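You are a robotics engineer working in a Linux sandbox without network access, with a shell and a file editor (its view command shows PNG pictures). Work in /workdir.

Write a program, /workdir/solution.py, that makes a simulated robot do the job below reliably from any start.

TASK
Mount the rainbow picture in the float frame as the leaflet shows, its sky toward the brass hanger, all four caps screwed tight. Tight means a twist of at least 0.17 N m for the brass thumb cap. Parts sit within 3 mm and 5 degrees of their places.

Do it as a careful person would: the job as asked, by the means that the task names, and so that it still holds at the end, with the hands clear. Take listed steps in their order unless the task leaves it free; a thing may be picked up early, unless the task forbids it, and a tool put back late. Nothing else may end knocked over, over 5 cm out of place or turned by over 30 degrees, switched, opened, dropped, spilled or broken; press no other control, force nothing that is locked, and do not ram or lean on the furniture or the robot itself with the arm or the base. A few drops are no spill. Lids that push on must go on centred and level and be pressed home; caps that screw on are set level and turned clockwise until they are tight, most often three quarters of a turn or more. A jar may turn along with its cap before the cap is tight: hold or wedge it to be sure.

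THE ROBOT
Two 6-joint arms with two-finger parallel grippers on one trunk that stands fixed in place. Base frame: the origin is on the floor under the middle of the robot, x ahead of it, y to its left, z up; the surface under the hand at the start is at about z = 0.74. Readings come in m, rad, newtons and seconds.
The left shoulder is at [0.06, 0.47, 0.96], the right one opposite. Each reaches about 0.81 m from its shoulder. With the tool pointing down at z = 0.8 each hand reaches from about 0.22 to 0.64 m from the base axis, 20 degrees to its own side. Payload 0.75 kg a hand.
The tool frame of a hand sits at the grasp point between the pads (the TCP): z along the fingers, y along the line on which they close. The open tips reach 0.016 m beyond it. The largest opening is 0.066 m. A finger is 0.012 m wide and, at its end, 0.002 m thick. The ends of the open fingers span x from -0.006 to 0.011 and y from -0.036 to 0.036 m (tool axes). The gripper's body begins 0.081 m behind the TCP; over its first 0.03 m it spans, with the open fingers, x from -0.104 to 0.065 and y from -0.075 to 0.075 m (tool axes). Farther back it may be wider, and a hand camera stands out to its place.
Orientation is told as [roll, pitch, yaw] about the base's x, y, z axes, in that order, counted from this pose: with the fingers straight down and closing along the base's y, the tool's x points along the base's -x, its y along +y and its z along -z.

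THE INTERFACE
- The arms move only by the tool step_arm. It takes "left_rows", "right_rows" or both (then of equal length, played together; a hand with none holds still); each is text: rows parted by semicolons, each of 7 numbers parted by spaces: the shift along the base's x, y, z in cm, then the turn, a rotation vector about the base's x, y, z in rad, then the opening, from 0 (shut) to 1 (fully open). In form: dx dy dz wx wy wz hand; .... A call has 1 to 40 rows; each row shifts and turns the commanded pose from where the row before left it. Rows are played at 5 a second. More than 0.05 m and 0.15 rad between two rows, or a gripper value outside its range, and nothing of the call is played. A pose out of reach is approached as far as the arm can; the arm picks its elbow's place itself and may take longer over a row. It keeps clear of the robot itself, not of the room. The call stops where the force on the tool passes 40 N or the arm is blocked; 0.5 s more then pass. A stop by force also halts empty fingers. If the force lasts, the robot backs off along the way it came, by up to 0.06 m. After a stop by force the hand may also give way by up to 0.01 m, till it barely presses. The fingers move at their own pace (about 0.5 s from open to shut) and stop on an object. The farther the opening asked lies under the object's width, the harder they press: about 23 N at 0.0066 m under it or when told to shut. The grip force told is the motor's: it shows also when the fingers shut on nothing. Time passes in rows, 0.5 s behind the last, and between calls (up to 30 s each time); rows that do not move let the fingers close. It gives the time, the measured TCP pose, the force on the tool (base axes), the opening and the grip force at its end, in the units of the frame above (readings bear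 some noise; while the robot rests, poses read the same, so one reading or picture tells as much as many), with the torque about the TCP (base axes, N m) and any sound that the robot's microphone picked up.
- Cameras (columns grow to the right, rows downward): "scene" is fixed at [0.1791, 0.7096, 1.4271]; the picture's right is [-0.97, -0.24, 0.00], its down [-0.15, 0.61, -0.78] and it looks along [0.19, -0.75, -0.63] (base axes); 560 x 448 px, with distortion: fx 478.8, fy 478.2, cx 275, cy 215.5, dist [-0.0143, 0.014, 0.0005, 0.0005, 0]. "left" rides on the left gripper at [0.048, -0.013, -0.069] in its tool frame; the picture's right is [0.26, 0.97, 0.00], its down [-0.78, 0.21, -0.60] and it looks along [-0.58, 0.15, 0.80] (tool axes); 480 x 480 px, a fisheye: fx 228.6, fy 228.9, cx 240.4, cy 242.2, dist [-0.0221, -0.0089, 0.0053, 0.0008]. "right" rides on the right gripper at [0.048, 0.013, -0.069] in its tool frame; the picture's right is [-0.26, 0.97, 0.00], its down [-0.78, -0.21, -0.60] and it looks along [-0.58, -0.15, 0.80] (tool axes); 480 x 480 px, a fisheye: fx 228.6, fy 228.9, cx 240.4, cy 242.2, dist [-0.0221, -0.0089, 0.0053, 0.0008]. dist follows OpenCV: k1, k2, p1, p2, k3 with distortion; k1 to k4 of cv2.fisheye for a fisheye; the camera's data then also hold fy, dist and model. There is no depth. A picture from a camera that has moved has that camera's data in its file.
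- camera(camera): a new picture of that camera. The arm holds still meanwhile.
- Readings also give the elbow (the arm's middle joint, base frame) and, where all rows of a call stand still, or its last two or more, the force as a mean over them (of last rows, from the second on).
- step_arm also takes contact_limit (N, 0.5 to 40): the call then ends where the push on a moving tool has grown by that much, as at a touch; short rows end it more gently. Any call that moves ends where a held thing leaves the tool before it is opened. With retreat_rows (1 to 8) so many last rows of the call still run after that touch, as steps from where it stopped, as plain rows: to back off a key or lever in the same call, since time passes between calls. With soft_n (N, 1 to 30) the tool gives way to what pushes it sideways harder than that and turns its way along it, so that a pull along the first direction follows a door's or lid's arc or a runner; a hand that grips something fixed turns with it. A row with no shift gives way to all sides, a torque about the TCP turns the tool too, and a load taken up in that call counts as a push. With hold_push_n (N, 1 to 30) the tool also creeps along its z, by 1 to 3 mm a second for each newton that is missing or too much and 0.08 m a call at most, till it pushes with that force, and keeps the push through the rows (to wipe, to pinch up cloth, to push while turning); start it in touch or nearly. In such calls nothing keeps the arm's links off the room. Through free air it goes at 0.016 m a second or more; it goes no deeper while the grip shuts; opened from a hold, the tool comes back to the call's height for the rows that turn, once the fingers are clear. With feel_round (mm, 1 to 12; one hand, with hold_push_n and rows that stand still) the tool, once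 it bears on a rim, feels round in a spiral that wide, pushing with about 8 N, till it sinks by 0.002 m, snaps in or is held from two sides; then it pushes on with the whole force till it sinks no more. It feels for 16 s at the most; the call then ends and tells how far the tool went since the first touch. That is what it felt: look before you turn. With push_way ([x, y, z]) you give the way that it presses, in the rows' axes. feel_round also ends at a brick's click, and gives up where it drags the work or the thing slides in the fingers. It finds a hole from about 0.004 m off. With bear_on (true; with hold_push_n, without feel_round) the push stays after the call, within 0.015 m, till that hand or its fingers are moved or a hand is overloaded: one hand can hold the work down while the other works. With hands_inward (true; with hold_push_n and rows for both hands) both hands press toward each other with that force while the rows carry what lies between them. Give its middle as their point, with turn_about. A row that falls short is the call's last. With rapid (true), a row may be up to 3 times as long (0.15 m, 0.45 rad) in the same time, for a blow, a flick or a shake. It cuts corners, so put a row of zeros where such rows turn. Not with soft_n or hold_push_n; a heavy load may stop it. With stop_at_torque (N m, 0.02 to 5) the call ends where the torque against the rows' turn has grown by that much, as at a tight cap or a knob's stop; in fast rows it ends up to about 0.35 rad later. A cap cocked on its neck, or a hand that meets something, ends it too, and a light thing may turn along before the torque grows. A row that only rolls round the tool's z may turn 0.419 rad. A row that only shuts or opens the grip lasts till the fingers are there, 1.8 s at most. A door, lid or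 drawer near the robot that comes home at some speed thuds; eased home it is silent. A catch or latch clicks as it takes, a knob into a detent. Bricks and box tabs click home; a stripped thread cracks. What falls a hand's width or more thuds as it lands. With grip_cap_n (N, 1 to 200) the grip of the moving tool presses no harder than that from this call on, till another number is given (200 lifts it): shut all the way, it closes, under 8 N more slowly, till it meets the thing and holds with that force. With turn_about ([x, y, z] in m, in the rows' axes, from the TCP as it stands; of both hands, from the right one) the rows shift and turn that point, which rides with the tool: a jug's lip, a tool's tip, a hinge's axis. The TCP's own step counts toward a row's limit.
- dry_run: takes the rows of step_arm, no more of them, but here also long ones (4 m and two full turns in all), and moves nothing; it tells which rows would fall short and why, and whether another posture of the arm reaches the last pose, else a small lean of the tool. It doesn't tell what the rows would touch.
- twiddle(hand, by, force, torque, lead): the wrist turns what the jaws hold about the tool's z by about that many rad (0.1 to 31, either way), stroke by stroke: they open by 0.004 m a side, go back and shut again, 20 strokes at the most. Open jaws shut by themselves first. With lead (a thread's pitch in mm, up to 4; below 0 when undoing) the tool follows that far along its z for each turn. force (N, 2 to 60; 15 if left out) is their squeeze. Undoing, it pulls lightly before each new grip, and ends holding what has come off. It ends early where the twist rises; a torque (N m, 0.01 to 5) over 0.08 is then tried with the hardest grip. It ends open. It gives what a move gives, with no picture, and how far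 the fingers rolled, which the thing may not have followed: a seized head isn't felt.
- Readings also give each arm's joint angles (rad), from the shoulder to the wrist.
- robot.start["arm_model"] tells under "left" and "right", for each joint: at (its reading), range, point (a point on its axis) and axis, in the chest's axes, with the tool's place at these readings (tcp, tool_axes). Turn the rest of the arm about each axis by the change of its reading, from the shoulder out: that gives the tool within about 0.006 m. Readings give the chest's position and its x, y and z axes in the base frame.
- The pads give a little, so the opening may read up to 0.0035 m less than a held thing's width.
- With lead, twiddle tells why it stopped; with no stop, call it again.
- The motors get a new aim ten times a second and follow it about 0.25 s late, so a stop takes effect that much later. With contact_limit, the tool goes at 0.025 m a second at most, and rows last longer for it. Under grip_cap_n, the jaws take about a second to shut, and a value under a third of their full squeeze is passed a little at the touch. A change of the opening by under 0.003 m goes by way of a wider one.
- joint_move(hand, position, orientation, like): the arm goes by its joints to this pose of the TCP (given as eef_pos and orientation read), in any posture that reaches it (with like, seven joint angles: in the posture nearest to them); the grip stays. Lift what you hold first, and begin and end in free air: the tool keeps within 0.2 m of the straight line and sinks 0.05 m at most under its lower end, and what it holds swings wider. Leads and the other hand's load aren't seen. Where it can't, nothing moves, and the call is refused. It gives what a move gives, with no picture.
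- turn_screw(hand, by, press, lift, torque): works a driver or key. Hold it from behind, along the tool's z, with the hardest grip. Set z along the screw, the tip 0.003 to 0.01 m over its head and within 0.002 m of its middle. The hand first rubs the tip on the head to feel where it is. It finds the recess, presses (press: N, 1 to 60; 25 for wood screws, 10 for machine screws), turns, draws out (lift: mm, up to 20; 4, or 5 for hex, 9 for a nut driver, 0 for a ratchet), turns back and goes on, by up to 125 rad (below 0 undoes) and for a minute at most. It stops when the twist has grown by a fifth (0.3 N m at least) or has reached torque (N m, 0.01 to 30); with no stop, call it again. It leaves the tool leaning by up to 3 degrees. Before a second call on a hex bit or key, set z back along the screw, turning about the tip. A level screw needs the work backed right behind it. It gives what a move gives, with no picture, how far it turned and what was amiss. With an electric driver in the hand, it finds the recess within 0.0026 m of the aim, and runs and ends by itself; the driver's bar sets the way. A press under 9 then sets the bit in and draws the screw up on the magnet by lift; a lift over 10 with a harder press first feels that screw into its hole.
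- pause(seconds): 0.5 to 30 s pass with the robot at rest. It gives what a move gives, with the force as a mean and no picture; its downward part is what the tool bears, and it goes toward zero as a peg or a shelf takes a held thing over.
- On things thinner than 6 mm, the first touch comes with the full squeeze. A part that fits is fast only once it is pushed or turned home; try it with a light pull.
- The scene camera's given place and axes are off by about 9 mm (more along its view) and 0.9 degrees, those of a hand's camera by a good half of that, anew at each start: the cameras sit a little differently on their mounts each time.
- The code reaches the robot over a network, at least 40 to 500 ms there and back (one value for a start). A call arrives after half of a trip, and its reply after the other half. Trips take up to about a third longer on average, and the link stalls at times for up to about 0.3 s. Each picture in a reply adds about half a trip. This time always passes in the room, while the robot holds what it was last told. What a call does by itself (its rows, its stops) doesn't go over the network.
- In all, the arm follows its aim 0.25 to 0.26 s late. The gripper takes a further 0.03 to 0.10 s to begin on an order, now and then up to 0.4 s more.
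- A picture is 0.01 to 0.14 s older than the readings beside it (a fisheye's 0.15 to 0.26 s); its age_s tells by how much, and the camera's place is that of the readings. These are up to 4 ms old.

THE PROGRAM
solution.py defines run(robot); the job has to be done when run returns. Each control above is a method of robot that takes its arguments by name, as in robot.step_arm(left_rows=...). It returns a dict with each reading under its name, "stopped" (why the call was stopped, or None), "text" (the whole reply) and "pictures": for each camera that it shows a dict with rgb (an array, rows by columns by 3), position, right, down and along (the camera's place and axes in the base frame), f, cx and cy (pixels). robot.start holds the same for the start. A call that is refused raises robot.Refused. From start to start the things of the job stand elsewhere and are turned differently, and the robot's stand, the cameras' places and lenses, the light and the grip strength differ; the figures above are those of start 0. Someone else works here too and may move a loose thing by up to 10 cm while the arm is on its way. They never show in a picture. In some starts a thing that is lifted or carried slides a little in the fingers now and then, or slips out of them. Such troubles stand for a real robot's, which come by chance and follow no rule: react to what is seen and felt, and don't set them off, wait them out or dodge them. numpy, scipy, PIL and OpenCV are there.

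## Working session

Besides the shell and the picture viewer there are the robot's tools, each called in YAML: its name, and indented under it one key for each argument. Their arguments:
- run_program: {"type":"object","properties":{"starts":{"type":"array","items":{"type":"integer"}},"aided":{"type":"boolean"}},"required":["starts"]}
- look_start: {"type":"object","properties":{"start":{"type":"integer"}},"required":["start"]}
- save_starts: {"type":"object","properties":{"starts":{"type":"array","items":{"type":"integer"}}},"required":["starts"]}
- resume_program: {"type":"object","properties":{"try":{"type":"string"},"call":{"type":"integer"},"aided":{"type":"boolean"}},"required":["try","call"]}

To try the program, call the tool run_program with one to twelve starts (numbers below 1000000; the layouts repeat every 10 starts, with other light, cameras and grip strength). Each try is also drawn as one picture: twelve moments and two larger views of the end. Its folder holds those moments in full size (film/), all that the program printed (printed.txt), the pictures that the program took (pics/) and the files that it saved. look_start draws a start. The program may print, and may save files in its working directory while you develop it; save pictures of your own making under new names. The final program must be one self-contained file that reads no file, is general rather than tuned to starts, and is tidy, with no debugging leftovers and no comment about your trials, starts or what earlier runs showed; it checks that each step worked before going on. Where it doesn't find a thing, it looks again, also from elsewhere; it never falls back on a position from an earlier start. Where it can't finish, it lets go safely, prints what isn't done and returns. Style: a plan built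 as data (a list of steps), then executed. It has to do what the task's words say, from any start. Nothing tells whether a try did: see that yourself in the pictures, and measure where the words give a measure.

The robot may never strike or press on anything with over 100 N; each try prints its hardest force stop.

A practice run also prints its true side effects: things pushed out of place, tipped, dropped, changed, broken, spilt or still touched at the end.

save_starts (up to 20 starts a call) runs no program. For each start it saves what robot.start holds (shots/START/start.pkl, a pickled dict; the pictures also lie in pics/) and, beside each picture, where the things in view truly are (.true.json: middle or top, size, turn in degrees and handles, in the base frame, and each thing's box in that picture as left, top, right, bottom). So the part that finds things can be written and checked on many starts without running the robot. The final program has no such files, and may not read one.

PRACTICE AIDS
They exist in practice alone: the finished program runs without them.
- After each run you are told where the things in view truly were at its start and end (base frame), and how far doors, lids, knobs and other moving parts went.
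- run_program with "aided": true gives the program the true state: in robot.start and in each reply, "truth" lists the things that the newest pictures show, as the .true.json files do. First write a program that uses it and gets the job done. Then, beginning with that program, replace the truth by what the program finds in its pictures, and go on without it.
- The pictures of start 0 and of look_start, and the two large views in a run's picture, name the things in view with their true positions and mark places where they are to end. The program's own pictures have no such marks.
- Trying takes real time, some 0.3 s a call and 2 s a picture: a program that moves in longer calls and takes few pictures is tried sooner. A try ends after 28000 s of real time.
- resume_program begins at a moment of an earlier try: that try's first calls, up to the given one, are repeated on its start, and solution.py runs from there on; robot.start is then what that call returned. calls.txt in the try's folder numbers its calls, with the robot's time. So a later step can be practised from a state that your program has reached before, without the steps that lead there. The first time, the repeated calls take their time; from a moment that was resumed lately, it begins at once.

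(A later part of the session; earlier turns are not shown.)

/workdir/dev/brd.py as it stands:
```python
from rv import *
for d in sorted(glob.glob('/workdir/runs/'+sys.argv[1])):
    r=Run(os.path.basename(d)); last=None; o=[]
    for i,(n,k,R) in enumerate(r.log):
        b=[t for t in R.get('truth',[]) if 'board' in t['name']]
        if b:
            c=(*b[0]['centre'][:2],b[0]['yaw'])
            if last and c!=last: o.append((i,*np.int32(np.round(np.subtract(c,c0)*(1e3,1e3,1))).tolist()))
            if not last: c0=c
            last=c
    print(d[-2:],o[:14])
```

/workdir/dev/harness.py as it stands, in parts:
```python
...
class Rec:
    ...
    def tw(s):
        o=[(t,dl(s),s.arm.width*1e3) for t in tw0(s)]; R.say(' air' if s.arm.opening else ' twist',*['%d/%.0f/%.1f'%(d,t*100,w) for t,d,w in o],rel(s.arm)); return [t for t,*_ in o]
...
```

```bash
cd /workdir; cut -c1-170 runs/015_start74/out.txt | grep -v "refit\|load\|plate\|close" | head -50; cat > dev/scr.py <<'E'
import glob,sys,re
for d in sorted(glob.glob('/workdir/runs/'+sys.argv[1])):
    for l in open(d+'/out.txt'):
        w=l.split()
        if 'screwing' in l: head=w[2][0]+' '+w[3]+' '+w[4]; tw=[]
        if ' air ' in l: a=[x.split('/') for x in w if x.count('/')==2]; air=sum(float(x[1]) for x in a)/len(a); d0=a[0][0]
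        if ' twist ' in l: a=[x.split('/') for x in w if x.count('/')==2]; tw.append('%s/%.0f%s'%(a[-1][0],max(float(x[1]) for x in a)-air,'!'*(len(a)<3 or float(a[-1][2])<20.8)))
        if ' tight ' in l: print(d.split('start')[1],head,'air %.0f'%air,d0,*tw,w[2][0],w[3])
E
python dev/scr.py '015_*'; grep -h " turn " runs/015_start*/out.txt | awk '{print $10}' | cut -d. -f1 | uniq | tr '\n' ' ' | cut -c1-50;  cd dev; python brd.py '015_*'
```

```text
0  == find the frame t=0 [0.0 0.0] 0.00 T(0 0 34 y-90 t0)
0  == find the parts t=0 [-0.1 -0.6] -0.09 T(0 0 34 y-90 t0)
32   hollow 1 [0.0 -0.5 -0.4]
32  inspect cap(111 -278 16)0.75 -> cap(111 -277 16)0.74 T(111 -277 16 y-53 t0)
38   hollow 1 [0.1 -0.3 -0.5]
38  inspect cap(109 -331 16)0.75 -> cap(109 -330 16)0.71 T(109 -330 16 y-131 t0)
44   hollow 1 [-0.5 -0.7 -0.4]
44  inspect cap(25 -331 16)0.72 -> cap(25 -331 16)0.68 T(25 -331 16 y124 t0)
50   hollow 1 [-0.5 0.1 -0.3]
50  inspect cap(-143 -26 16)0.69 -> cap(-144 -24 16)0.73 T(-143 -25 16 y175 t0)
57  inspect spacerL13(170 322 9)0.59 -> spacerL-170(170 322 9)0.60 T(170 322 8 y-79 t90)
64  inspect spacerL1(186 -65 9)0.54 -> spacerL1(185 -64 9)0.64 T(186 -64 8 y-89 t90)
64  parts spacer(-156 298 18)0.78 cap(111 -277 16)0.74 cap(109 -330 16)0.71 cap(25 -331 16)0.68 spacer(131 205 18)0.70 cap(-144 -24 16)0.73 spacerL-170(170 322 9)0.60 spa
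64  == check which way the picture lies t=159 [-1.2 0.7] -0.08 T(0 0 34 y-90 t0)
69   lop 0.89
69   lop -0.65
69  == make room for the picture t=170 [-0.7 -0.9] -0.05 T(0 0 34 y-90 t0)
69  == mount the picture t=170 [-0.7 -0.9] -0.05 T(0 0 34 y-90 t0)
85   lifted 3.70 T(-70 237 107 y-91 t13)
95  hook_on True
98  let_down True
103  == put on the top left spacer t=250 [-0.1 0.2] 0.08 T(0 0 34 y-90 t0)
103  pick spacer(131 205 18)0.70 left cost 1.22 lean -39
113   caught 16.40 [-0.7 0.0 -0.8]
124  slip_on True
132  == put on the top right spacer t=311 [1.0 0.4] -0.14 T(0 0 34 y-90 t0)
132  pick spacerL-170(170 322 9)0.60 left cost 1.89 lean -45
143   caught 15.80 [-0.2 -0.0 0.4]
151  TROUBLE a spacer cannot be reached
154  TROUBLE a spacer cannot be reached
156  TROUBLE a spacer cannot be reached
158  TROUBLE a spacer cannot be reached
162  end t=400
60 l 0.20 2.60 air 9 -5 12/20 13/20 14/18 T 14
60 r 0.00 5.40 air 10 -11 10/22 11/23 14/23 T 14
60 l 0.00 5.40 air 11 -1 11/23 11/24 20/32 T 20
60 r 0.00 5.40 air 9 -2 15/29 16/28 16/15 16/17 18/29 T 18
61 r 0.50 1.80 air 7 4 22/25 22/35 23/27 T 23
61 r 0.00 5.40 air 10 -4 21/34 22/35 23/34 T 23
61 r 0.00 5.40 air 14 -4 17/28 31/48 30/29 T 30
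61 r 0.00 5.40 air 13 0 21/26 24/38 24/36 T 24
62 l 0.20 2.20 air 9 -5 12/30 14/31 18/24 T 17
62 r 0.00 5.40 air 7 -3 11/27 16/31 16/28 T 16
62 l 0.00 5.40 air 13 -4 15/27 15/28 16/26 T 16
62 r 0.00 5.40 air 6 0 15/26 16/25 16/21 T 16
63 r 0.35 2.20 air 7 0 18/28 19/25 19/22 T 19
63 r 0.00 5.40 air 8 -2 13/26 15/37 16/29 T 16
63 r 0.00 5.40 air 9 0 20/35 20/36 20/28 T 20
63 r 0.00 5.40 air 9 -4 18/25 19/29 19/30 T 19
64 r 0.65 1.20 air 8 2 13/20 25/9 32/14 31/9 32/8 35/13 35/13 35/14 43/14 44/10 F 44
64 r 0.00 5.40 air 8 -5 10/21 13/23 14/25 T 14
64 r 0.20 2.80 air 6 -4 13/21 15/23 15/18 T 15
64 r 0.00 5.40 air 5 -3 8/21 12/33 12/29 T 12
65 l 0.50 1.80 air 3 0 12/20 13/13 15/33 16/19 T 16
65 r 0.00 5.40 air 11 -3 16/35 24/47 24/30 T 24
65 l 0.00 5.40 air 12 4 15/30 16/25 23/42 T 23
65 r 0.00 5.40 air 10 -6 20/21 20/32 21/25 T 21
66 l 0.35 2.40 air 7 1 16/31 17/25 18/20 T 18
66 r 0.00 5.40 air 10 -4 18/32 18/30 19/27 T 19
66 l 0.00 5.40 air 12 -6 16/37 17/34 24/47 T 24
66 r 0.00 5.40 air 7 -2 17/26 18/37 19/32 T 19
67 l 0.20 2.40 air 9 -5 13/18 14/20 14/20 T 14
67 r 0.00 5.40 air 9 -4 13/34 15/30 15/18 T 15
67 l 0.00 5.40 air 11 -5 10/18 11/24 13/24 T 13
67 r 0.00 5.40 air 14 -4 13/18 14/26 15/22 T 15
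68 l 0.65 1.40 air 4 -2 16/21 20/23 20/21 T 20
68 r 0.35 2.40 air 9 -1 20/34 21/24 21/20 T 21
68 l 0.20 2.60 air 9 -3 17/27 18/26 23/25 T 24
68 r 0.00 5.40 air 8 -1 16/37 20/37 21/40 T 21
69 l 0.20 2.40 air 4 1 40/43 41/34 40/39 T 40
69 r 0.00 5.40 air 11 -4 22/29 22/30 23/33 T 23
69 l 0.00 5.40 air 12 -6 13/24 19/40 20/34 T 20
69 r 0.00 5.40 air 13 -3 18/31 21/31 29/56 T 29
78 l 0.65 1.40 air 6 -2 11/14 16/17 16/8 16/11 17/17 17/22 T 17
78 r 0.35 2.40 air 6 -5 15/32 18/31 18/22 T 18
78 l 0.20 2.80 air 8 -4 11/24 17/26 18/28 T 18
78 r 0.00 5.40 air 13 -4 17/19 17/25 17/27 T 17
20 19 20 19 20 19 20 19 20 19 20 19 32 33 32 33 32
60 []
61 [(532, 0, 1, 0), (611, 1, 1, 0)]
62 []
63 [(591, 1, 0, 0)]
64 [(632, 0, 1, 0), (646, 1, 1, 0)]
65 []
66 []
67 []
68 [(532, 1, 0, 0), (571, 0, 0, 0), (607, 1, 0, 0)]
69 [(530, 1, -1, 0), (564, 1, 0, 0), (584, 1, -1, 0), (585, 1, 0, 0)]
74 []
78 [(550, 1, 0, 0), (596, 0, 0, 0), (601, 1, 0, 0)]
```

```bash
cd /workdir && wc -l src/*.py && cat build.sh
```

```text
   15 src/00_head.py
  115 src/10_geom.py
  230 src/20_fit.py
  251 src/30_things.py
  185 src/40_arm.py
  202 src/50_rig.py
  126 src/60_find.py
  172 src/62_parts.py
  291 src/70_small.py
  224 src/75_plates.py
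  115 src/80_screw.py
   49 src/90_plan.py
 1975 total
#!/bin/sh
cd /workdir; cat src/[0-9]*.py "$@" > solution.py
```

```bash
cd /workdir && cat src/00_head.py src/30_things.py src/50_rig.py
```

```text
"""Mounts the rainbow picture in the float frame: picture, four spacers, pane, four caps.

The arms' readings are too rough for 1 mm fits, so every hand picture is placed by the edges of
the board and the frame, and every part is steered by what the pictures show.
"""
import collections
import contextlib
import functools
import itertools

import cv2
import numpy as np
from scipy import ndimage
from scipy.spatial.transform import Rotation



# ---------------------------------------------------------------- the kit
# Kit axes: the origin lies on the table under the frame's place on the board, x toward the hanger, z up.

TABLE_HEIGHT = 0.74
BOARD_HALF, BOARD_TOP, BOARD_PLACE = np.array([0.1593, 0.3994, 0.0]), 0.009, np.array([-0.01, 0.0, 0.0])
BACK_HALF, BACK_TOP = np.array([0.0898, 0.1145, 0.0]), 0.0222
HANGER = np.array([[0.075, -0.016, BOARD_TOP], [0.115, 0.016, 0.026]])
PLATE_HALF, PLATE_THICK = np.array([0.075, 0.1, 0.0]), 0.004
PICTURE_HALF = np.array([0.0557, 0.0697, 0.0])
REST_PLACES = np.array([[-0.07, 0.27, 0.033], [-0.07, -0.27, 0.033]])
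STUD_TOP, STUD_RADIUS, HOLE_RADIUS = 0.0587, 0.0028, 0.0039
STUDS = np.array([[x, y, 0.0] for x in (0.06, -0.06) for y in (0.085, -0.085)])


def outline_marks(half, low, high, eye, spacing, **style):
    """The outline of a slab: a side's lower edge where the side faces the eye, else its upper one."""
    rows = []
    for normal, along in ((X, Y), (-X, Y), (Y, X), (-Y, X)):
        middle, run = normal * half, along * half * 0.97
        middle = middle + Z * (low if (eye - middle) @ normal > 0 else high)
        rows.append(line_marks(middle - run, middle + run, normal, spacing, **style))
    return np.vstack(rows)


def flank_marks(foot, radius, low, high, eye, spacing, **style):
    """The two straight sides of an upright cylinder's outline."""
    toward = (eye - foot) * (1, 1, 0)
    share = min(radius / (np.linalg.norm(toward) + 1e-9), 0.99)
    rows = []
    for sign in (1, -1):
        normal = unit(toward) * share + sign * np.cross(Z, unit(toward)) * np.sqrt(1 - share ** 2)
        side = foot + normal * radius
        rows.append(line_marks(side + Z * low, side + Z * high, normal, spacing, **style))
    return np.vstack(rows)


def box_distance(points, low, high):
    """Signed distances from the box between these two corners."""
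    beyond = np.maximum(low - points, points - high)
    return np.linalg.norm(np.maximum(beyond, 0), axis=-1) + np.minimum(beyond.max(-1), 0)


def post_distance(points, radius, low, high):
    """Signed distances from a cylinder round the z axis."""
    flat = np.stack([np.hypot(points[..., 0], points[..., 1]), points[..., 2]], -1)
    return box_distance(flat, np.array([-radius, low]), np.array([radius, high]))


def sliding(shift, spin=0.0):
    """The slack of something that lies on a level surface."""
    return slack((shift, shift, 0), (0, 0, spin))


class Slab(Rigid):
    """Something flat. Since it was last seen it may have slid by play, and so many pictures have missed it."""
    half, low, high, play, misses = None, 0.0, 0.0, 0.0006, 0

    def bounds(self):
        return Z * self.low - self.half, Z * self.high + self.half

    def distance(self, points):
        return box_distance(self.local(points), *self.bounds())

    def hides(self, eye, points):
        eye, points = self.local(eye), self.local(points)
        low, high = self.bounds()
        rim = np.array([0.0015, 0.0015, 0.0])
        a, b = ((corner - eye) / (points - eye + 1e-12) for corner in (low - rim, high + rim))
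        enters, leaves = np.minimum(a, b).max(-1), np.maximum(a, b).min(-1)
        return (enters < leaves) & (enters < 0.98) & (leaves > 0)

    def spans(self, points, margin=0.0):
        return (np.abs(self.local(points)[..., :2]) < self.half[:2] + margin).all(-1)


class Board(Slab):
    half, high = BOARD_HALF, BOARD_TOP

    def marks(self, eye):
        return outline_marks(self.half, self.low, self.high, eye, 0.01, tint=WARM)


class Rests(Slab):
    """The pair of bars that a plate is laid out on."""
    half, low = np.array([0.042, 0.057, 0.0]), -0.024


class Back(Slab):
    """The frame's back with its studs, and what has been mounted on it."""
    name, half, low, high = "frame", BACK_HALF, BOARD_TOP, BACK_TOP

    def __init__(self, T):
        super().__init__(T)
        self.mounted = {}

    def mount(self, thing):
        self.mounted[thing] = inverse(self.T) @ thing.T

    def marks(self, eye):
        panels = [carry_marks(T, thing.marks(carry(inverse(T), eye), holes=False))
                  for thing, T in self.mounted.items() if isinstance(thing, Panel)]
        return np.vstack([outline_marks(self.half, self.low, self.high, eye, 0.005, tint=DARK), *panels])

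    def stud(self, index, height=STUD_TOP):
        return carry(self.T, STUDS[index] + Z * height)

    def on_stud(self, kind, index):
        """The part of this kind that is on the stud, or None."""
        return next((thing for thing, T in self.mounted.items()
                     if isinstance(thing, kind) and np.linalg.norm((T[:3, 3] - STUDS[index])[:2]) < thing.radius), None)

    def distance(self, points):
        local = self.local(points)
        studs = post_distance(np.abs(local) - STUDS[0], STUD_RADIUS, 0, STUD_TOP)
        return np.min([super().distance(points), studs, box_distance(local, *HANGER)], axis=0)


class Plate(Slab):
    """A plate with four holes and its origin in the middle of its underside.

    That ends at the height seat; the hands then have to stay over the height stack.
    """
    half, high = PLATE_HALF, PLATE_THICK


class Panel(Plate):
    name, seat, stack = "picture", BACK_TOP, 0.026

    def marks(self, eye, holes=True):
        rings = [ring_marks(hole + Z * PLATE_THICK, HOLE_RADIUS, 8, tint=NO_BLUE)
                 for hole in STUDS if holes and np.linalg.norm(hole - eye) < 0.2]
        return np.vstack([outline_marks(self.half, 0.0038, 0.0038, eye, 0.006, tint=WHITE),
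                          outline_marks(PICTURE_HALF, 0.0044, 0.0044, eye, 0.006, tint=GEMS, weight=0.6), *rings])


class Pane(Plate):
    name, seat, stack = "pane", 0.0442, 0.068

    def marks(self, eye):
        return outline_marks(self.half - (0.0005, 0.0004, 0), 0.0022, 0.0022, eye, 0.005, tint=GREEN, kind=RIDGE)

    def hides(self, eye, points):
        return np.zeros(points.shape[:-1], bool)


class Part(Rigid):
    """A small round part with its origin in its middle and z along its axis.

    It is lowered by entry over a stud's top, and comes to the height rest when it is let go.
    When it lies on its side, its axis rises by the angle rake.
    """
    radius = height = chamfer = None

    @property
    def axis(self):
        return self.T[:3, 2]

    @property
    def lying(self):
        return abs(self.axis[2]) < 0.7

    def distance(self, points):
        return post_distance(self.local(points), self.radius, -self.height / 2, self.height / 2)

    def skin(self):
        rings = [ring_marks(Z * self.height * level, self.radius, 12) for level in (-0.4, 0.0, 0.4)]
        return carry(self.T, np.vstack([np.zeros(3), *np.vstack(rings)[:, :3]]))

    def marks(self, eye):
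        face = Z * np.copysign(self.height / 2, eye[2])
        inset, sight = face - unit(face) * self.chamfer, unit(eye - face)
        rim = ring_marks(face, self.radius - self.chamfer, 20, kind=ANY)
        near, far = (ring_marks(end, self.radius, 20, kind=ANY) for end in (inset, -inset))
        facing, endwise = rim[:, 6:9] @ sight, sight @ unit(face)
        if endwise < 0.45:
            rows = [rim[facing < -0.2], ring_marks(-face, self.radius - self.chamfer, 20, kind=ANY)[facing > 0.2]]
        else:
            rows = [rim, near[(facing < 0) & (self.chamfer > 0.001)], far[facing > (self.chamfer < 0.001) * 0.2]]
        if facing.max() > 0.25:
            ends = 0.9 * abs(inset[2])
            rows.append(flank_marks(np.zeros(3), self.radius, -ends, ends, eye, 0.0025 / facing.max(), kind=ANY))
        if endwise > 0.3 and self.bore(face[2]):
            rows.append(ring_marks(face, self.bore(face[2]), 10, tint=DARK))
        return np.vstack(rows)


class Spacer(Part):
    name, radius, height, chamfer = "spacer", 0.009, 0.018, 0.0004
    entry, rest, rake = 0.01, 0.0352, 0.0

    @staticmethod
    def bore(end):
        return 0.0039


class Cap(Part):
    name, radius, height, chamfer = "cap", 0.0119, 0.015, 0.0018
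    entry, rest, rake = 0.007, 0.0604, 0.087
    seat, thread, turned = 0.0557, 8 * np.pi, 0.0

    @staticmethod
    def bore(end):
        return 0.0035 * (end < 0)


class Kit:
    """Where everything is believed to be."""

    def __init__(self):
        self.board, self.back = Board(pose(BOARD_PLACE)), Back(pose())
        self.rests = [Rests(pose(place)) for place in REST_PLACES]
        self.known, self.plates, self.parts, self.reserved = {}, [], [], []

    def loose(self):
        """The large things that may slide on the board."""
        return [self.back, *self.plates]

    def landmarks(self):
        return [self.board, *self.loose()]

    def screens(self):
        """What may hide an edge."""
        return [self.back, *self.plates, *self.rests]

    def obstacles(self):
        for thing, T in self.back.mounted.items():
            thing.T = self.back.T @ T
        return [self.board, self.back, *self.rests, *self.plates, *self.parts, *self.back.mounted, *self.reserved]

    def clearance(self, points, but=()):
        """Each point's distance from the table and the things on it."""
        return np.min([points[..., 2], *(thing.distance(points) for thing in self.obstacles() if thing not in but)], axis=0)

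    def missing(self):
        """The kinds of small part of which fewer than four are known."""
        things = [*self.parts, *self.back.mounted]
        return [kind for kind in (Spacer, Cap) if sum(isinstance(thing, kind) for thing in things) < len(STUDS)]

    def floor(self, points):
        """The height of what a small part at each point stands on."""
        slabs = [thing for thing in self.obstacles() if isinstance(thing, (Board, Back, Plate))]
        return np.max([slab.spans(points) * (slab.place[2] + slab.high) for slab in slabs], axis=0)


def trespass(points):
    """How far points stray from the room over the board, outside which other things may stand."""
    x, y, z = np.moveaxis(points - BOARD_PLACE, -1, 0)
    beyond, beside = x - BOARD_HALF[0], np.abs(y) - BOARD_HALF[1]
    return np.maximum(0, np.max([beyond - 0.035 - 0.45 * z, np.minimum(beside - 0.025, 0.085 - z), beside - 0.17], axis=0))


# ---------------------------------------------------------------- moving and looking

FAST, SLOW, CREEP = 0.036, 0.014, 0.005
ROW_TURN = 0.115
TRAVEL_HEIGHT, SHOVE = 0.095, 0.008
PARKED = np.array([0.3, -0.15, 1.95, 0.0, 1.35, 0.0])
CLEAR_SIGHT = unit(np.array([-0.2, 0.0, 1.0]))


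class Trouble(Exception):
    """A step did not work out."""


def aim_axes(yaw, lean=0.0):
    """Tool axes: jaws level and across yaw; with lean above 0 the tips point along yaw, camera below."""
    return turn(Z * yaw) @ turn(-Y * lean) @ DOWN


def aloft(T):
    """The tool pose, raised till the whole hand clears everything on the board."""
    return shifted(T, Z * max(0.0, TRAVEL_HEIGHT - carry(T, hand_points(FULL_WIDTH))[:, 2].min()))


def eased(length):
    """Shares of a way, one a row, for a way that takes this many rows at full pace."""
    full = int(np.ceil(length - 0.2))
    paces = np.array([1.0] if length < 0.5 else [0.6] + [1.0] * (full - 1) + [0.45, 0.15])
    return np.cumsum(paces) / paces.sum()


def paced(arm, path, pace):
    """A joint path from the arm's aim on, cut anew into rows of at most this pace."""
    path = np.vstack([arm.aim, *path])
    poses = [forward(arm.hand, q) for q in path]
    steps = np.array([gap(a, b) for a, b in zip(poses, poses[1:])])
    lengths = np.max([np.linalg.norm(steps[:, :3], axis=1) / pace, np.abs(np.diff(path, axis=0)).max(1) / 0.16,
                      np.linalg.norm(steps[:, 3:], axis=1) / min(ROW_TURN, pace * 8)], axis=0)
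    ends = np.r_[0, np.cumsum(lengths + 1e-9)]
    return np.column_stack([np.interp(eased(ends[-1]) * ends[-1], ends, joint) for joint in path.T])


def straight(arm, goals, start=None):
    """The joint path that leads straight through these tool poses."""
    path = [arm.aim if start is None else start]
    for here, goal in zip([arm.tool(path[0]), *goals], goals):
        step = gap(here, goal)
        count = 1 + int(max(np.linalg.norm(step[:3]) / 0.012, np.linalg.norm(step[3:]) / 0.08))
        for share in np.arange(1, count + 1) / count:
            path.append(arm.joints(nudged(here, step * share), path[-1]))
            if path[-1] is None:
                raise Trouble("a pose is out of reach")
    return path[1:]


class Rig:
    """The robot, and what it knows of the kit."""

    def __init__(self, robot):
        self.robot, self.kit, self.surveys = robot, Kit(), itertools.count()
        self.arms = [Arm(hand) for hand in HANDS]
        self.note(robot.start)
        for arm in self.arms:
            arm.aim = arm.reading

    def other(self, arm):
        return self.arms[arm is self.arms[0]]

    def note(self, reply):
        for arm in self.arms:
            arm.read(reply)
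        return reply

    def play(self, paths, openings=None, **options):
        """Plays joint paths together. Returns False where the robot stopped on the way."""
        count = max(map(len, paths.values()))
        paths = {arm: np.pad(path, ((0, count - len(path)), (0, 0)), "edge") for arm, path in paths.items()}
        openings = {arm: np.broadcast_to(arm.opening if openings is None else openings, count) for arm in paths}
        for part in np.array_split(np.arange(count), -(-count // 40)):
            rows = {f"{arm.hand}_rows": arm.rows(path[part], openings[arm][part]) for arm, path in paths.items()}
            reply = self.note(self.robot.step_arm(**rows, **options))
            if reply["stopped"] or "out of reach" in reply["text"]:
                for arm in paths:
                    arm.aim, arm.drift = arm.reading, np.zeros(6)
                return False
        return True

    def move(self, arm, *goals, pace=SLOW, opening=None, **options):
        return self.play({arm: paced(arm, straight(arm, goals), pace)}, opening, **options)

    def follow(self, arm, stages):
        """Plays one row for each pair of a tool pose and an opening."""
        return self.play({arm: [straight(arm, [T])[-1] for T, _ in stages]}, [opening for _, opening in stages])

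    def descend(self, arm, goal, up=Z):
        """Goes to a pose nearby, always from above, so that the joints' friction acts alike each time."""
        over = shifted(goal, up * 0.008)
        last = [straight(arm, [shifted(goal, up * height)])[-1] for height in (0.004, 0.0012, 0.0)]
        return self.play({arm: np.vstack([paced(arm, straight(arm, [over]), SLOW), last])})

    def grip(self, arm, opening):
        return self.play({arm: [arm.aim]}, opening)

    def travel(self, arm, goal, opening=None):
        """Goes to a pose in free air: up, over everything on the board by the joints, and down."""
        if arm.load and opening is not None:
            raise Trouble(f"the {arm.hand} hand is not free")
        path = straight(arm, [aloft(arm.T)])
        end = arm.joints(aloft(goal))
        if end is None:
            raise Trouble("a pose is out of reach")
        over = [aloft(arm.tool(q)) for q in np.linspace(path[-1], end, 25)[1:]]
        path = paced(arm, path + straight(arm, [*over, goal], path[-1]), FAST)
        risen = np.maximum.accumulate([arm.tool(q)[2, 3] > TRAVEL_HEIGHT - 0.01 for q in path])
        if not self.play({arm: path}, None if opening is None else np.where(risen, opening, arm.opening)):
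            raise Trouble(f"the {arm.hand} arm was held up on its way")
        arm.settle(arm.reading)

    def park(self, arm):
        if np.abs(arm.aim - PARKED).max() > 0.1:
            self.travel(arm, arm.tool(PARKED))

    def clear_way(self, arm):
        self.park(self.other(arm))

    def nearest(self, point):
        return min(self.arms, key=lambda arm: np.linalg.norm(point - arm.root))

    def vantage(self, arm, point, distance, twist=0.0, lean=0.0, slant=0.0):
        """A pose for a picture of the point, leaning away from the shoulder as far as the reach needs."""
        radial = bearing(point - arm.root)
        for tilt in np.arange(lean, 1.4, 0.08):
            axes = turn(np.cross(heading(radial), Z) * tilt) @ aim_axes(radial + twist, slant)
            T = aloft(pose(point - axes @ (arm.mount()[:3, 3] + CLEAR_SIGHT * distance), axes))
            if arm.room(T) > 0.05 and trespass(carry(T, hand_points(FULL_WIDTH))).max() < 0.015:
                return T
        raise Trouble("a place cannot be looked at")

    def frame_view(self, arm, picture):
        """Gives a new picture its expected pose and masks the robot in it."""
        view = View(picture)
        q = backward(arm.hand, view.T @ inverse(MOUNTS[arm.hand]), arm.reading)
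        view.joints = arm.reading if q is None else q
        if not arm.mount_known:
            arm.calibrate_mount(view)
        view.T = arm.mount()
        for solid in finger_solids(arm.width):
            view.cover(solid, 3)
        view.free[int(view.project([-0.02, 0.0, -0.06])[1]):] = False
        view.T = arm.tool(view.joints) @ view.T
        for solid in self.other(arm).solids():
            view.cover(solid, 3)
        return view

    def locate(self, arm, view, screens=()):
        """Places the view by the kit's edges; what lies loose on the board may have slid a little."""
        expected, slopes, doubt = arm.predict(view.joints)
        view.slack = np.linalg.cholesky(doubt)
        loose = {thing: thing.T for thing in self.kit.loose()}
        while True:
            view.T = expected
            for thing, T in loose.items():
                thing.T, thing.slack = T, sliding(thing.play, 5 * thing.play)
            rough = np.sqrt(doubt.diagonal()[3:].max()) > 0.008 or max(thing.play for thing in loose) > 0.002
            search = ((40, 12, 5, 3), 300) if rough else ((12, 5, 3), 30)
            view.fit = fit = Fit([view], self.kit.landmarks(), [*self.kit.screens(), *screens], *search)
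            faint = [thing for thing in loose if fit.tally(thing)[1] > 50 and fit.support(thing) < 0.4]
            if all(thing.play >= SHOVE for thing in faint):
                break
            for thing in faint:
                thing.play = SHOVE
        view.placed = fit.support(view) > 0.25
        if view.placed:
            arm.learn(slopes, doubt, gap(expected, view.T), fit.spread(view))
        else:
            view.T = expected
        for thing, T in loose.items():
            if view.placed and fit.support(thing) > (0.4 if thing.play < SHOVE else 0.45):
                thing.play, thing.misses = np.hypot(Slab.play, np.sqrt(fit.spread(thing)[:3, :3].max())), 0
            else:
                thing.T, thing.misses = T, thing.misses + (thing in faint and fit.support(thing) < 0.22)
        for mover in (view, *loose):
            mover.slack = slack()
        view.tool = view.T @ inverse(arm.mount())
        return view

    def peek(self, arm, screens=()):
        """A new, placed picture from this hand."""
        picture = self.robot.camera(camera=arm.hand)["pictures"][arm.hand]
        return self.locate(arm, self.frame_view(arm, picture), screens)

    def look(self, arm, screens=()):
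        """The same for a hand in free air, which learns from it where it has come to rest."""
        view = self.peek(arm, screens)
        seen = arm.joints(view.tool, arm.reading)
        arm.settle(arm.reading if seen is None else seen)
        return view

    def look_at(self, arm, point, distance, *posture):
        self.travel(arm, self.vantage(arm, point, distance, *posture), FULL_WIDTH)
        return self.look(arm)
```

```bash
cd /workdir && cat src/70_small.py src/90_plan.py
```

```text
# ---------------------------------------------------------------- moving spacers and caps

SPINS = [pose(axes=turn(Z * angle)) for angle in np.arange(36) * np.pi / 18]
LEANS = np.arange(-32, 32) * np.pi / 32
DETOUR_COST, HOVER = 2.5, 0.028
Transfer = collections.namedtuple("Transfer", "cost arm part hold start goal")


def strain(rig, arm, T, opening, but=(), limit=np.inf):
    """How awkward this pose of a hand is; infinite over the limit, out of reach, or where it would touch something."""
    lean = np.arccos(np.clip(-T[2, 2], -1, 1))
    if lean > 1.25 or lean ** 2 >= limit or np.linalg.norm(carry(T, -Z * HAND_LENGTH) - arm.root) > UPPER_ARM + FOREARM:
        return np.inf
    room = arm.room(T)
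    cost = lean ** 2 + np.interp(room, (0.0, 0.08, 0.22), (1.5, 0.4, 0.0))
    if room < 0.02 or cost >= limit or arm.room(aloft(T)) < -0.03:
        return np.inf
    points = carry(T, hand_points(opening))
    margins = np.interp(hand_points(opening)[:, 2], (-0.05, TIP), (0.006, 0.001))
    spare = (np.minimum(rig.kit.clearance(points, but), arm.stand_clearance(points)) / margins).min()
    return cost + 0.5 * max(0.0, 2.5 - spare) + 50 * trespass(points).max() if spare > 1 else np.inf


def grasp(kind, lean):
    """A part's pose in the jaws of a hand that leans so far from its axis; the tips stay off the floor."""
    tilt = abs(wrap(4 * lean) / 4)
    beyond = (kind.height / 2 - 0.0035 - 0.005 * np.sin(tilt)) / np.cos(tilt)
    return pose([0.0018, 0.0, TIP - beyond], aim_axes(0.0, lean).T)


def clear_opening(kind):
    return 2 * kind.radius + 0.014


def on_its_side(kind):
    return pose(axes=turn(Y * (np.pi / 2 - kind.rake)))


def stances(part, skew):
    """The part's poses with a level y axis; the jaws may turn a lying one by skew as they close."""
    if part.lying:
        poses = [pose(part.place, turn(Z * (bearing(part.axis) + skew))) @ on_its_side(part) @ spin for spin in SPINS[::18]]
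    else:
        poses = [pose(part.place, np.eye(3) if part.axis[2] > 0 else DOWN) @ spin for spin in SPINS]
    return poses + [T @ UPEND for T in poses if isinstance(part, Spacer)]


def easiest(rig, arm, part, hold, poses, limit=np.inf):
    """The least strain of holding the part so in one of the poses, and that pose."""
    best = np.inf, poses[0]
    for T in poses:
        cost = strain(rig, arm, T @ inverse(hold), clear_opening(part), [part], min(limit, best[0]))
        if cost < best[0] - 0.02:
            best = cost, T
    return best


def ways_to_take(rig, part):
    """The ways that a hand can take the part, the easiest first.

    Shallow grips, skew grips, grips on the end faces and those that bring the camera low cost extra.
    """
    if part.lying:
        variants = [(2 * abs(skew) + 0.5 * abs(across), skew, pose(axes=turn(X * across * np.pi / 2)))
                    for across in (0, 1, -1) for skew in (0.0, -0.35, 0.35)]
    else:
        variants = [(0.0, 0.0, pose()), (0.7, 0.0, pose(-Z * 0.003 * np.sign(part.axis[2])))]
    ways = []
    for arm, (extra, skew, seating) in itertools.product(rig.arms, variants):
        poses = stances(part, skew)
        for lean in LEANS:
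            hold = grasp(part, lean) @ seating
            cost, start = easiest(rig, arm, part, hold, poses)
            if cost < np.inf:
                ways.append(Transfer(cost + extra + 3 * max(0.0, np.sin(lean)) ** 2, arm, part, hold, start, None))
    return sorted(ways, key=lambda way: way.cost)


def best_transfer(rig, ways, goals):
    """The easiest of the ways to take a part that also brings it to one of the goal poses."""
    best = Transfer(np.inf, *[None] * 5)
    for way in itertools.takewhile(lambda way: way.cost < best.cost, ways):
        cost, goal = easiest(rig, way.arm, way.part, way.hold, goals, best.cost - way.cost)
        if way.cost + cost < best.cost:
            best = way._replace(cost=way.cost + cost, goal=goal)
    return best


def stud_goals(kit, kind, index):
    return [pose(kit.back.stud(index, STUD_TOP + kind.height / 2 - kind.entry)) @ spin for spin in SPINS]


def free_spots(rig, part):
    """Places on the board with room round them, the nearest to both arms first."""
    kit = rig.kit
    grid = np.array(list(itertools.product(np.linspace(-0.125, 0.125, 11), np.linspace(-0.36, 0.36, 25), [BOARD_TOP])))
    spots = carry(kit.board.T, grid)
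    room = np.min([thing.distance(spots + Z * 0.015) for thing in kit.obstacles() if thing not in (part, kit.board)], axis=0)
    spots = [spot for spot in spots[room > 0.038] if not in_the_way(rig, Cap(pose(spot + Z * Cap.radius)))]
    return sorted(spots, key=lambda spot: max(np.linalg.norm(spot - arm.root) for arm in rig.arms))


def resting_goals(part, spots, lying=False):
    posture, rise = (on_its_side(part), part.radius) if lying else (pose(), part.height / 2)
    return [pose(spot + Z * rise) @ spin @ posture for spot in spots for spin in SPINS]


def lose(rig, arm, part, point, reason):
    """Gives a part up, finds it anew, and ends the attempt."""
    arm.load = None
    rig.kit.parts = [other for other in rig.kit.parts if other is not part]
    rig.grip(arm, clear_opening(part))
    search_near(rig, part, point)
    raise Trouble(f"a {part.name} {reason}")


def holding(arm, part, hold):
    span = part.height if abs(hold[1, 2]) > 0.7 else 2 * part.radius
    return abs(arm.width + 0.001 - span) < 0.003


def way_out(rig, transfer):
    """The way up, straight if that is free, along which the hand and the part keep clear of everything."""
    arm, part, T = transfer.arm, transfer.part, transfer.start @ inverse(transfer.hold)
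    points = np.vstack([carry(T, hand_points(clear_opening(part))), part.skin()])
    rises = np.arange(0.006, HOVER, 0.002)[:, None, None]
    ways = [Z + heading(angle) * slant for slant in (0.5, 1.0) for angle in np.arange(8) * np.pi / 4]
    ways = [way for way in ways if strain(rig, arm, shifted(T, way * HOVER), clear_opening(part), [part]) < transfer.cost + 1]
    return max([Z, *ways], key=lambda way: min(0.003, rig.kit.clearance(points + way * rises, [part]).min()))


def pick(rig, transfer):
    """Closes in on the part picture by picture, and takes it."""
    kit, arm, part = rig.kit, transfer.arm, transfer.part
    grip, up = inverse(part.T) @ transfer.start @ inverse(transfer.hold), way_out(rig, transfer)
    over = lambda height: shifted(part.T, up * height) @ grip
    rig.clear_way(arm)
    rig.travel(arm, shifted(over(HOVER), Z * 0.032), clear_opening(part))
    for height in (HOVER, 0.0, 0.0, 0.0, 0.0):
        view, before = rig.look(arm), part.T
        steep = unit(view.place - part.place)[2] > 0.55
        if refit(kit, [view], part, 0.005 if height else 0.0025) < (0.25 if steep else 0.12):
            lose(rig, arm, part, part.place, "was no longer in its place")
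        part.T = part.T if steep else before
        if np.linalg.norm(gap(view.tool, over(0.0))[:3]) < 0.0016:
            break
        rig.descend(arm, over(height), Z if height else up)
    else:
        view = rig.look(arm)
    rig.grip(arm, 0.0)
    if up is not Z:
        rig.move(arm, over(HOVER))
    if not holding(arm, part, transfer.hold):
        lose(rig, arm, part, part.place, "was not caught")
    kit.parts.remove(part)
    arm.load, part.laid = part, over(0.0) @ transfer.hold
    arm.hold = part.caught = pose((inverse(view.tool) @ part.T)[:3, 3] * (1, 0, 1), transfer.hold[:3, :3])


def check_load(rig, arm):
    if not holding(arm, arm.load, arm.hold):
        lose(rig, arm, arm.load, arm.T[:3, 3], "slipped out of the hand")


def watch_load(rig, arm, look):
    """Takes a picture and finds how the part sits in the jaws, where it may have slid."""
    check_load(rig, arm)
    part, view, results = arm.load, look(arm), []
    in_tool = np.kron(np.eye(2), view.tool[:3, :3])
    for shift, spin, search in ((0.001, 0.015, ((5, 3, 2), 0)), (0.003, 0.15, ((14, 4, 2), 150))):
        part.T, part.slack = view.tool @ part.caught, in_tool @ slack((shift, 0.0004, shift), (0, spin, 0))
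        results.append((Fit([view], [part], (), *search).support(part), inverse(view.tool) @ part.T))
    (firm, arm.hold), (slid, hold) = results
    if slid > firm + 0.12:
        arm.hold = part.caught = hold
    part.T, part.slack = view.tool @ arm.hold, slack()


def steer(rig, arm, goal, tolerance):
    """Brings the held part to the pose that goal() gives."""
    for _ in range(3):
        rig.descend(arm, goal() @ inverse(arm.hold))
        watch_load(rig, arm, rig.look)
        if np.linalg.norm(gap(arm.load.T, goal())[:2]) < tolerance:
            return


def bring(rig, arm, goal):
    """Carries the held part to a little above the goal."""
    rig.clear_way(arm)
    rig.travel(arm, shifted(goal, Z * 0.025) @ inverse(arm.hold))
    watch_load(rig, arm, rig.look)


def release(rig, arm, goal):
    """Lets the part go, rises, and checks that it has stayed at the pose that goal() gives."""
    part, arm.load = arm.load, None
    rig.grip(arm, clear_opening(part))
    rig.move(arm, aloft(arm.T), pace=FAST)
    view = rig.look(arm)
    part.T = goal()
    if refit(rig.kit, [view], part, 0.003) < 0.5 and not shows_at(rig, arm, part, goal):
        lose(rig, arm, part, part.place, "did not stay where it was put")


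def set_down(rig, arm, goal):
    part = arm.load
    bring(rig, arm, goal)
    steer(rig, arm, lambda: shifted(goal, Z * 0.006), 0.004)
    rig.move(arm, shifted(goal, -Z * 0.001) @ inverse(arm.hold), pace=CREEP)
    release(rig, arm, lambda: goal)
    rig.kit.parts.append(part)


def put_down(rig, arm):
    """Frees the hand of a small part, at worst where it was taken from, and has a new look at it."""
    check_load(rig, arm)
    part = arm.load
    goals = [part.laid, *resting_goals(part, free_spots(rig, part)[::8])]
    set_down(rig, arm, easiest(rig, arm, part, arm.hold, goals)[1])
    rig.kit.parts.remove(part)
    rig.kit.parts.append(inspect(rig, part) or part)


def put_aside(rig, part):
    """Moves a part to where both hands reach it, upright if that can be done in one go."""
    spots, ways = free_spots(rig, part), ways_to_take(rig, part)
    upright, lying = (best_transfer(rig, ways, resting_goals(part, spots[:9:3], posture)) for posture in (False, True))
    transfer = upright if upright.cost < lying.cost + DETOUR_COST else lying
    if transfer.cost == np.inf:
        raise Trouble(f"a {part.name} cannot be reached")
    pick(rig, transfer)
    set_down(rig, transfer.arm, transfer.goal)


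def slip_on(rig, arm, index, axes):
    """Lowers the held part over a stud. Returns whether it has gone on."""
    part, back = arm.load, rig.kit.back
    touch = STUD_TOP + part.height / 2
    for attempt in range(10):
        aside = heading(2.4 * attempt) * 0.0012 * (attempt > 2)
        at = lambda height: pose(back.stud(index, touch + height) + aside, axes)
        steer(rig, arm, lambda: at(0.005), 0.0012)
        check_in_place(rig.kit, part.place)
        rig.move(arm, at(-part.entry) @ inverse(arm.hold), pace=CREEP)
        watch_load(rig, arm, rig.peek)
        if part.place[2] < touch - 0.5 * part.entry:
            return True
    return False


def choose_transfer(rig, kind, index):
    """Shares the loose parts out among the studs still bare; this stud's part is brought nearer if need be."""
    kit = rig.kit
    for _ in range(4):
        parts = [part for part in kit.parts if isinstance(part, kind)]
        studs = range(index, len(STUDS))[:len(parts)]
        takes = [ways_to_take(rig, part) for part in parts]
        table = [[best_transfer(rig, ways, stud_goals(kit, kind, stud)) for stud in studs] for ways in takes]
        costs = np.minimum([[transfer.cost for transfer in row] for row in table],
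                           [[DETOUR_COST + (ways[0].cost if ways else 99)] for ways in takes])
        chosen, *_ = min(itertools.permutations(range(len(parts)), len(studs)),
                         key=lambda order: sum(costs[row, column] for column, row in enumerate(order)))
        if table[chosen][0].cost <= costs[chosen, 0]:
            return table[chosen][0]
        put_aside(rig, parts[chosen])
    raise Trouble(f"no {kind.name} can be brought to the stud")


def mount_part(rig, kind, index):
    """Puts a spacer or a cap on a stud."""
    kit = rig.kit
    if kit.back.on_stud(kind, index):
        return
    take_stock(rig, kind)
    transfer = choose_transfer(rig, kind, index)
    arm, part, axes = transfer.arm, transfer.part, transfer.goal[:3, :3]
    pick(rig, transfer)
    bring(rig, arm, transfer.goal)
    if not slip_on(rig, arm, index, axes):
        raise Trouble(f"the {kind.name} would not go on its stud")
    depths = np.arange(0.004, part.place[2] - kind.rest - 0.001, 0.002)
    lower = [shifted(arm.T, -Z * depth) for depth in depths]
    lower = list(itertools.takewhile(lambda T: strain(rig, arm, T, clear_opening(part)) < np.inf, lower))
    if lower:
        rig.move(arm, lower[-1], pace=CREEP)
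    release(rig, arm, lambda: pose(kit.back.stud(index, kind.rest)))
    part.T = pose(kit.back.stud(index, kind.rest))
    kit.back.mount(part)


# ---------------------------------------------------------------- the plan

CORNERS = ("top left", "top right", "bottom left", "bottom right")
PLAN = [
    ("find the frame", find_frame),
    ("find the parts", take_stock),
    ("check which way the picture lies", check_sky),
    ("make room for the picture", make_room, Panel),
    ("mount the picture", mount_plate, Panel),
    *((f"put on the {corner} spacer", mount_part, Spacer, index) for index, corner in enumerate(CORNERS)),
    ("make room for the pane", make_room, Pane),
    ("mount the pane", mount_plate, Pane),
    *((f"screw on the {corner} cap", screw_cap, index) for index, corner in enumerate(CORNERS)),
]
ATTEMPTS = 4


def let_go(rig):
    """Puts down whatever is held, and lifts the hands clear."""
    for arm in sorted(rig.arms, key=lambda arm: arm.load is None):
        with contextlib.suppress(Trouble, rig.robot.Refused):
            if isinstance(arm.load, Plate):
                lay_back(rig, arm)
            elif arm.load:
                put_down(rig, arm)
            rig.grip(arm, max(arm.opening, SCREW_OPENING))
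            rig.park(arm)


def perform(rig, name, action, *arguments):
    """Tries one step of the plan a few times. Returns whether it worked."""
    for _ in range(ATTEMPTS):
        try:
            find_strays(rig)
            action(rig, *arguments)
            return True
        except (Trouble, rig.robot.Refused) as trouble:
            print(f"While trying to {name}: {trouble}.")
            let_go(rig)
    return False


def run(robot):
    rig = Rig(robot)
    left = list(itertools.dropwhile(lambda step: perform(rig, *step), PLAN))
    let_go(rig)
    print("Not done: " + "; ".join(step[0] for step in left) if left else "The picture is mounted.")
```

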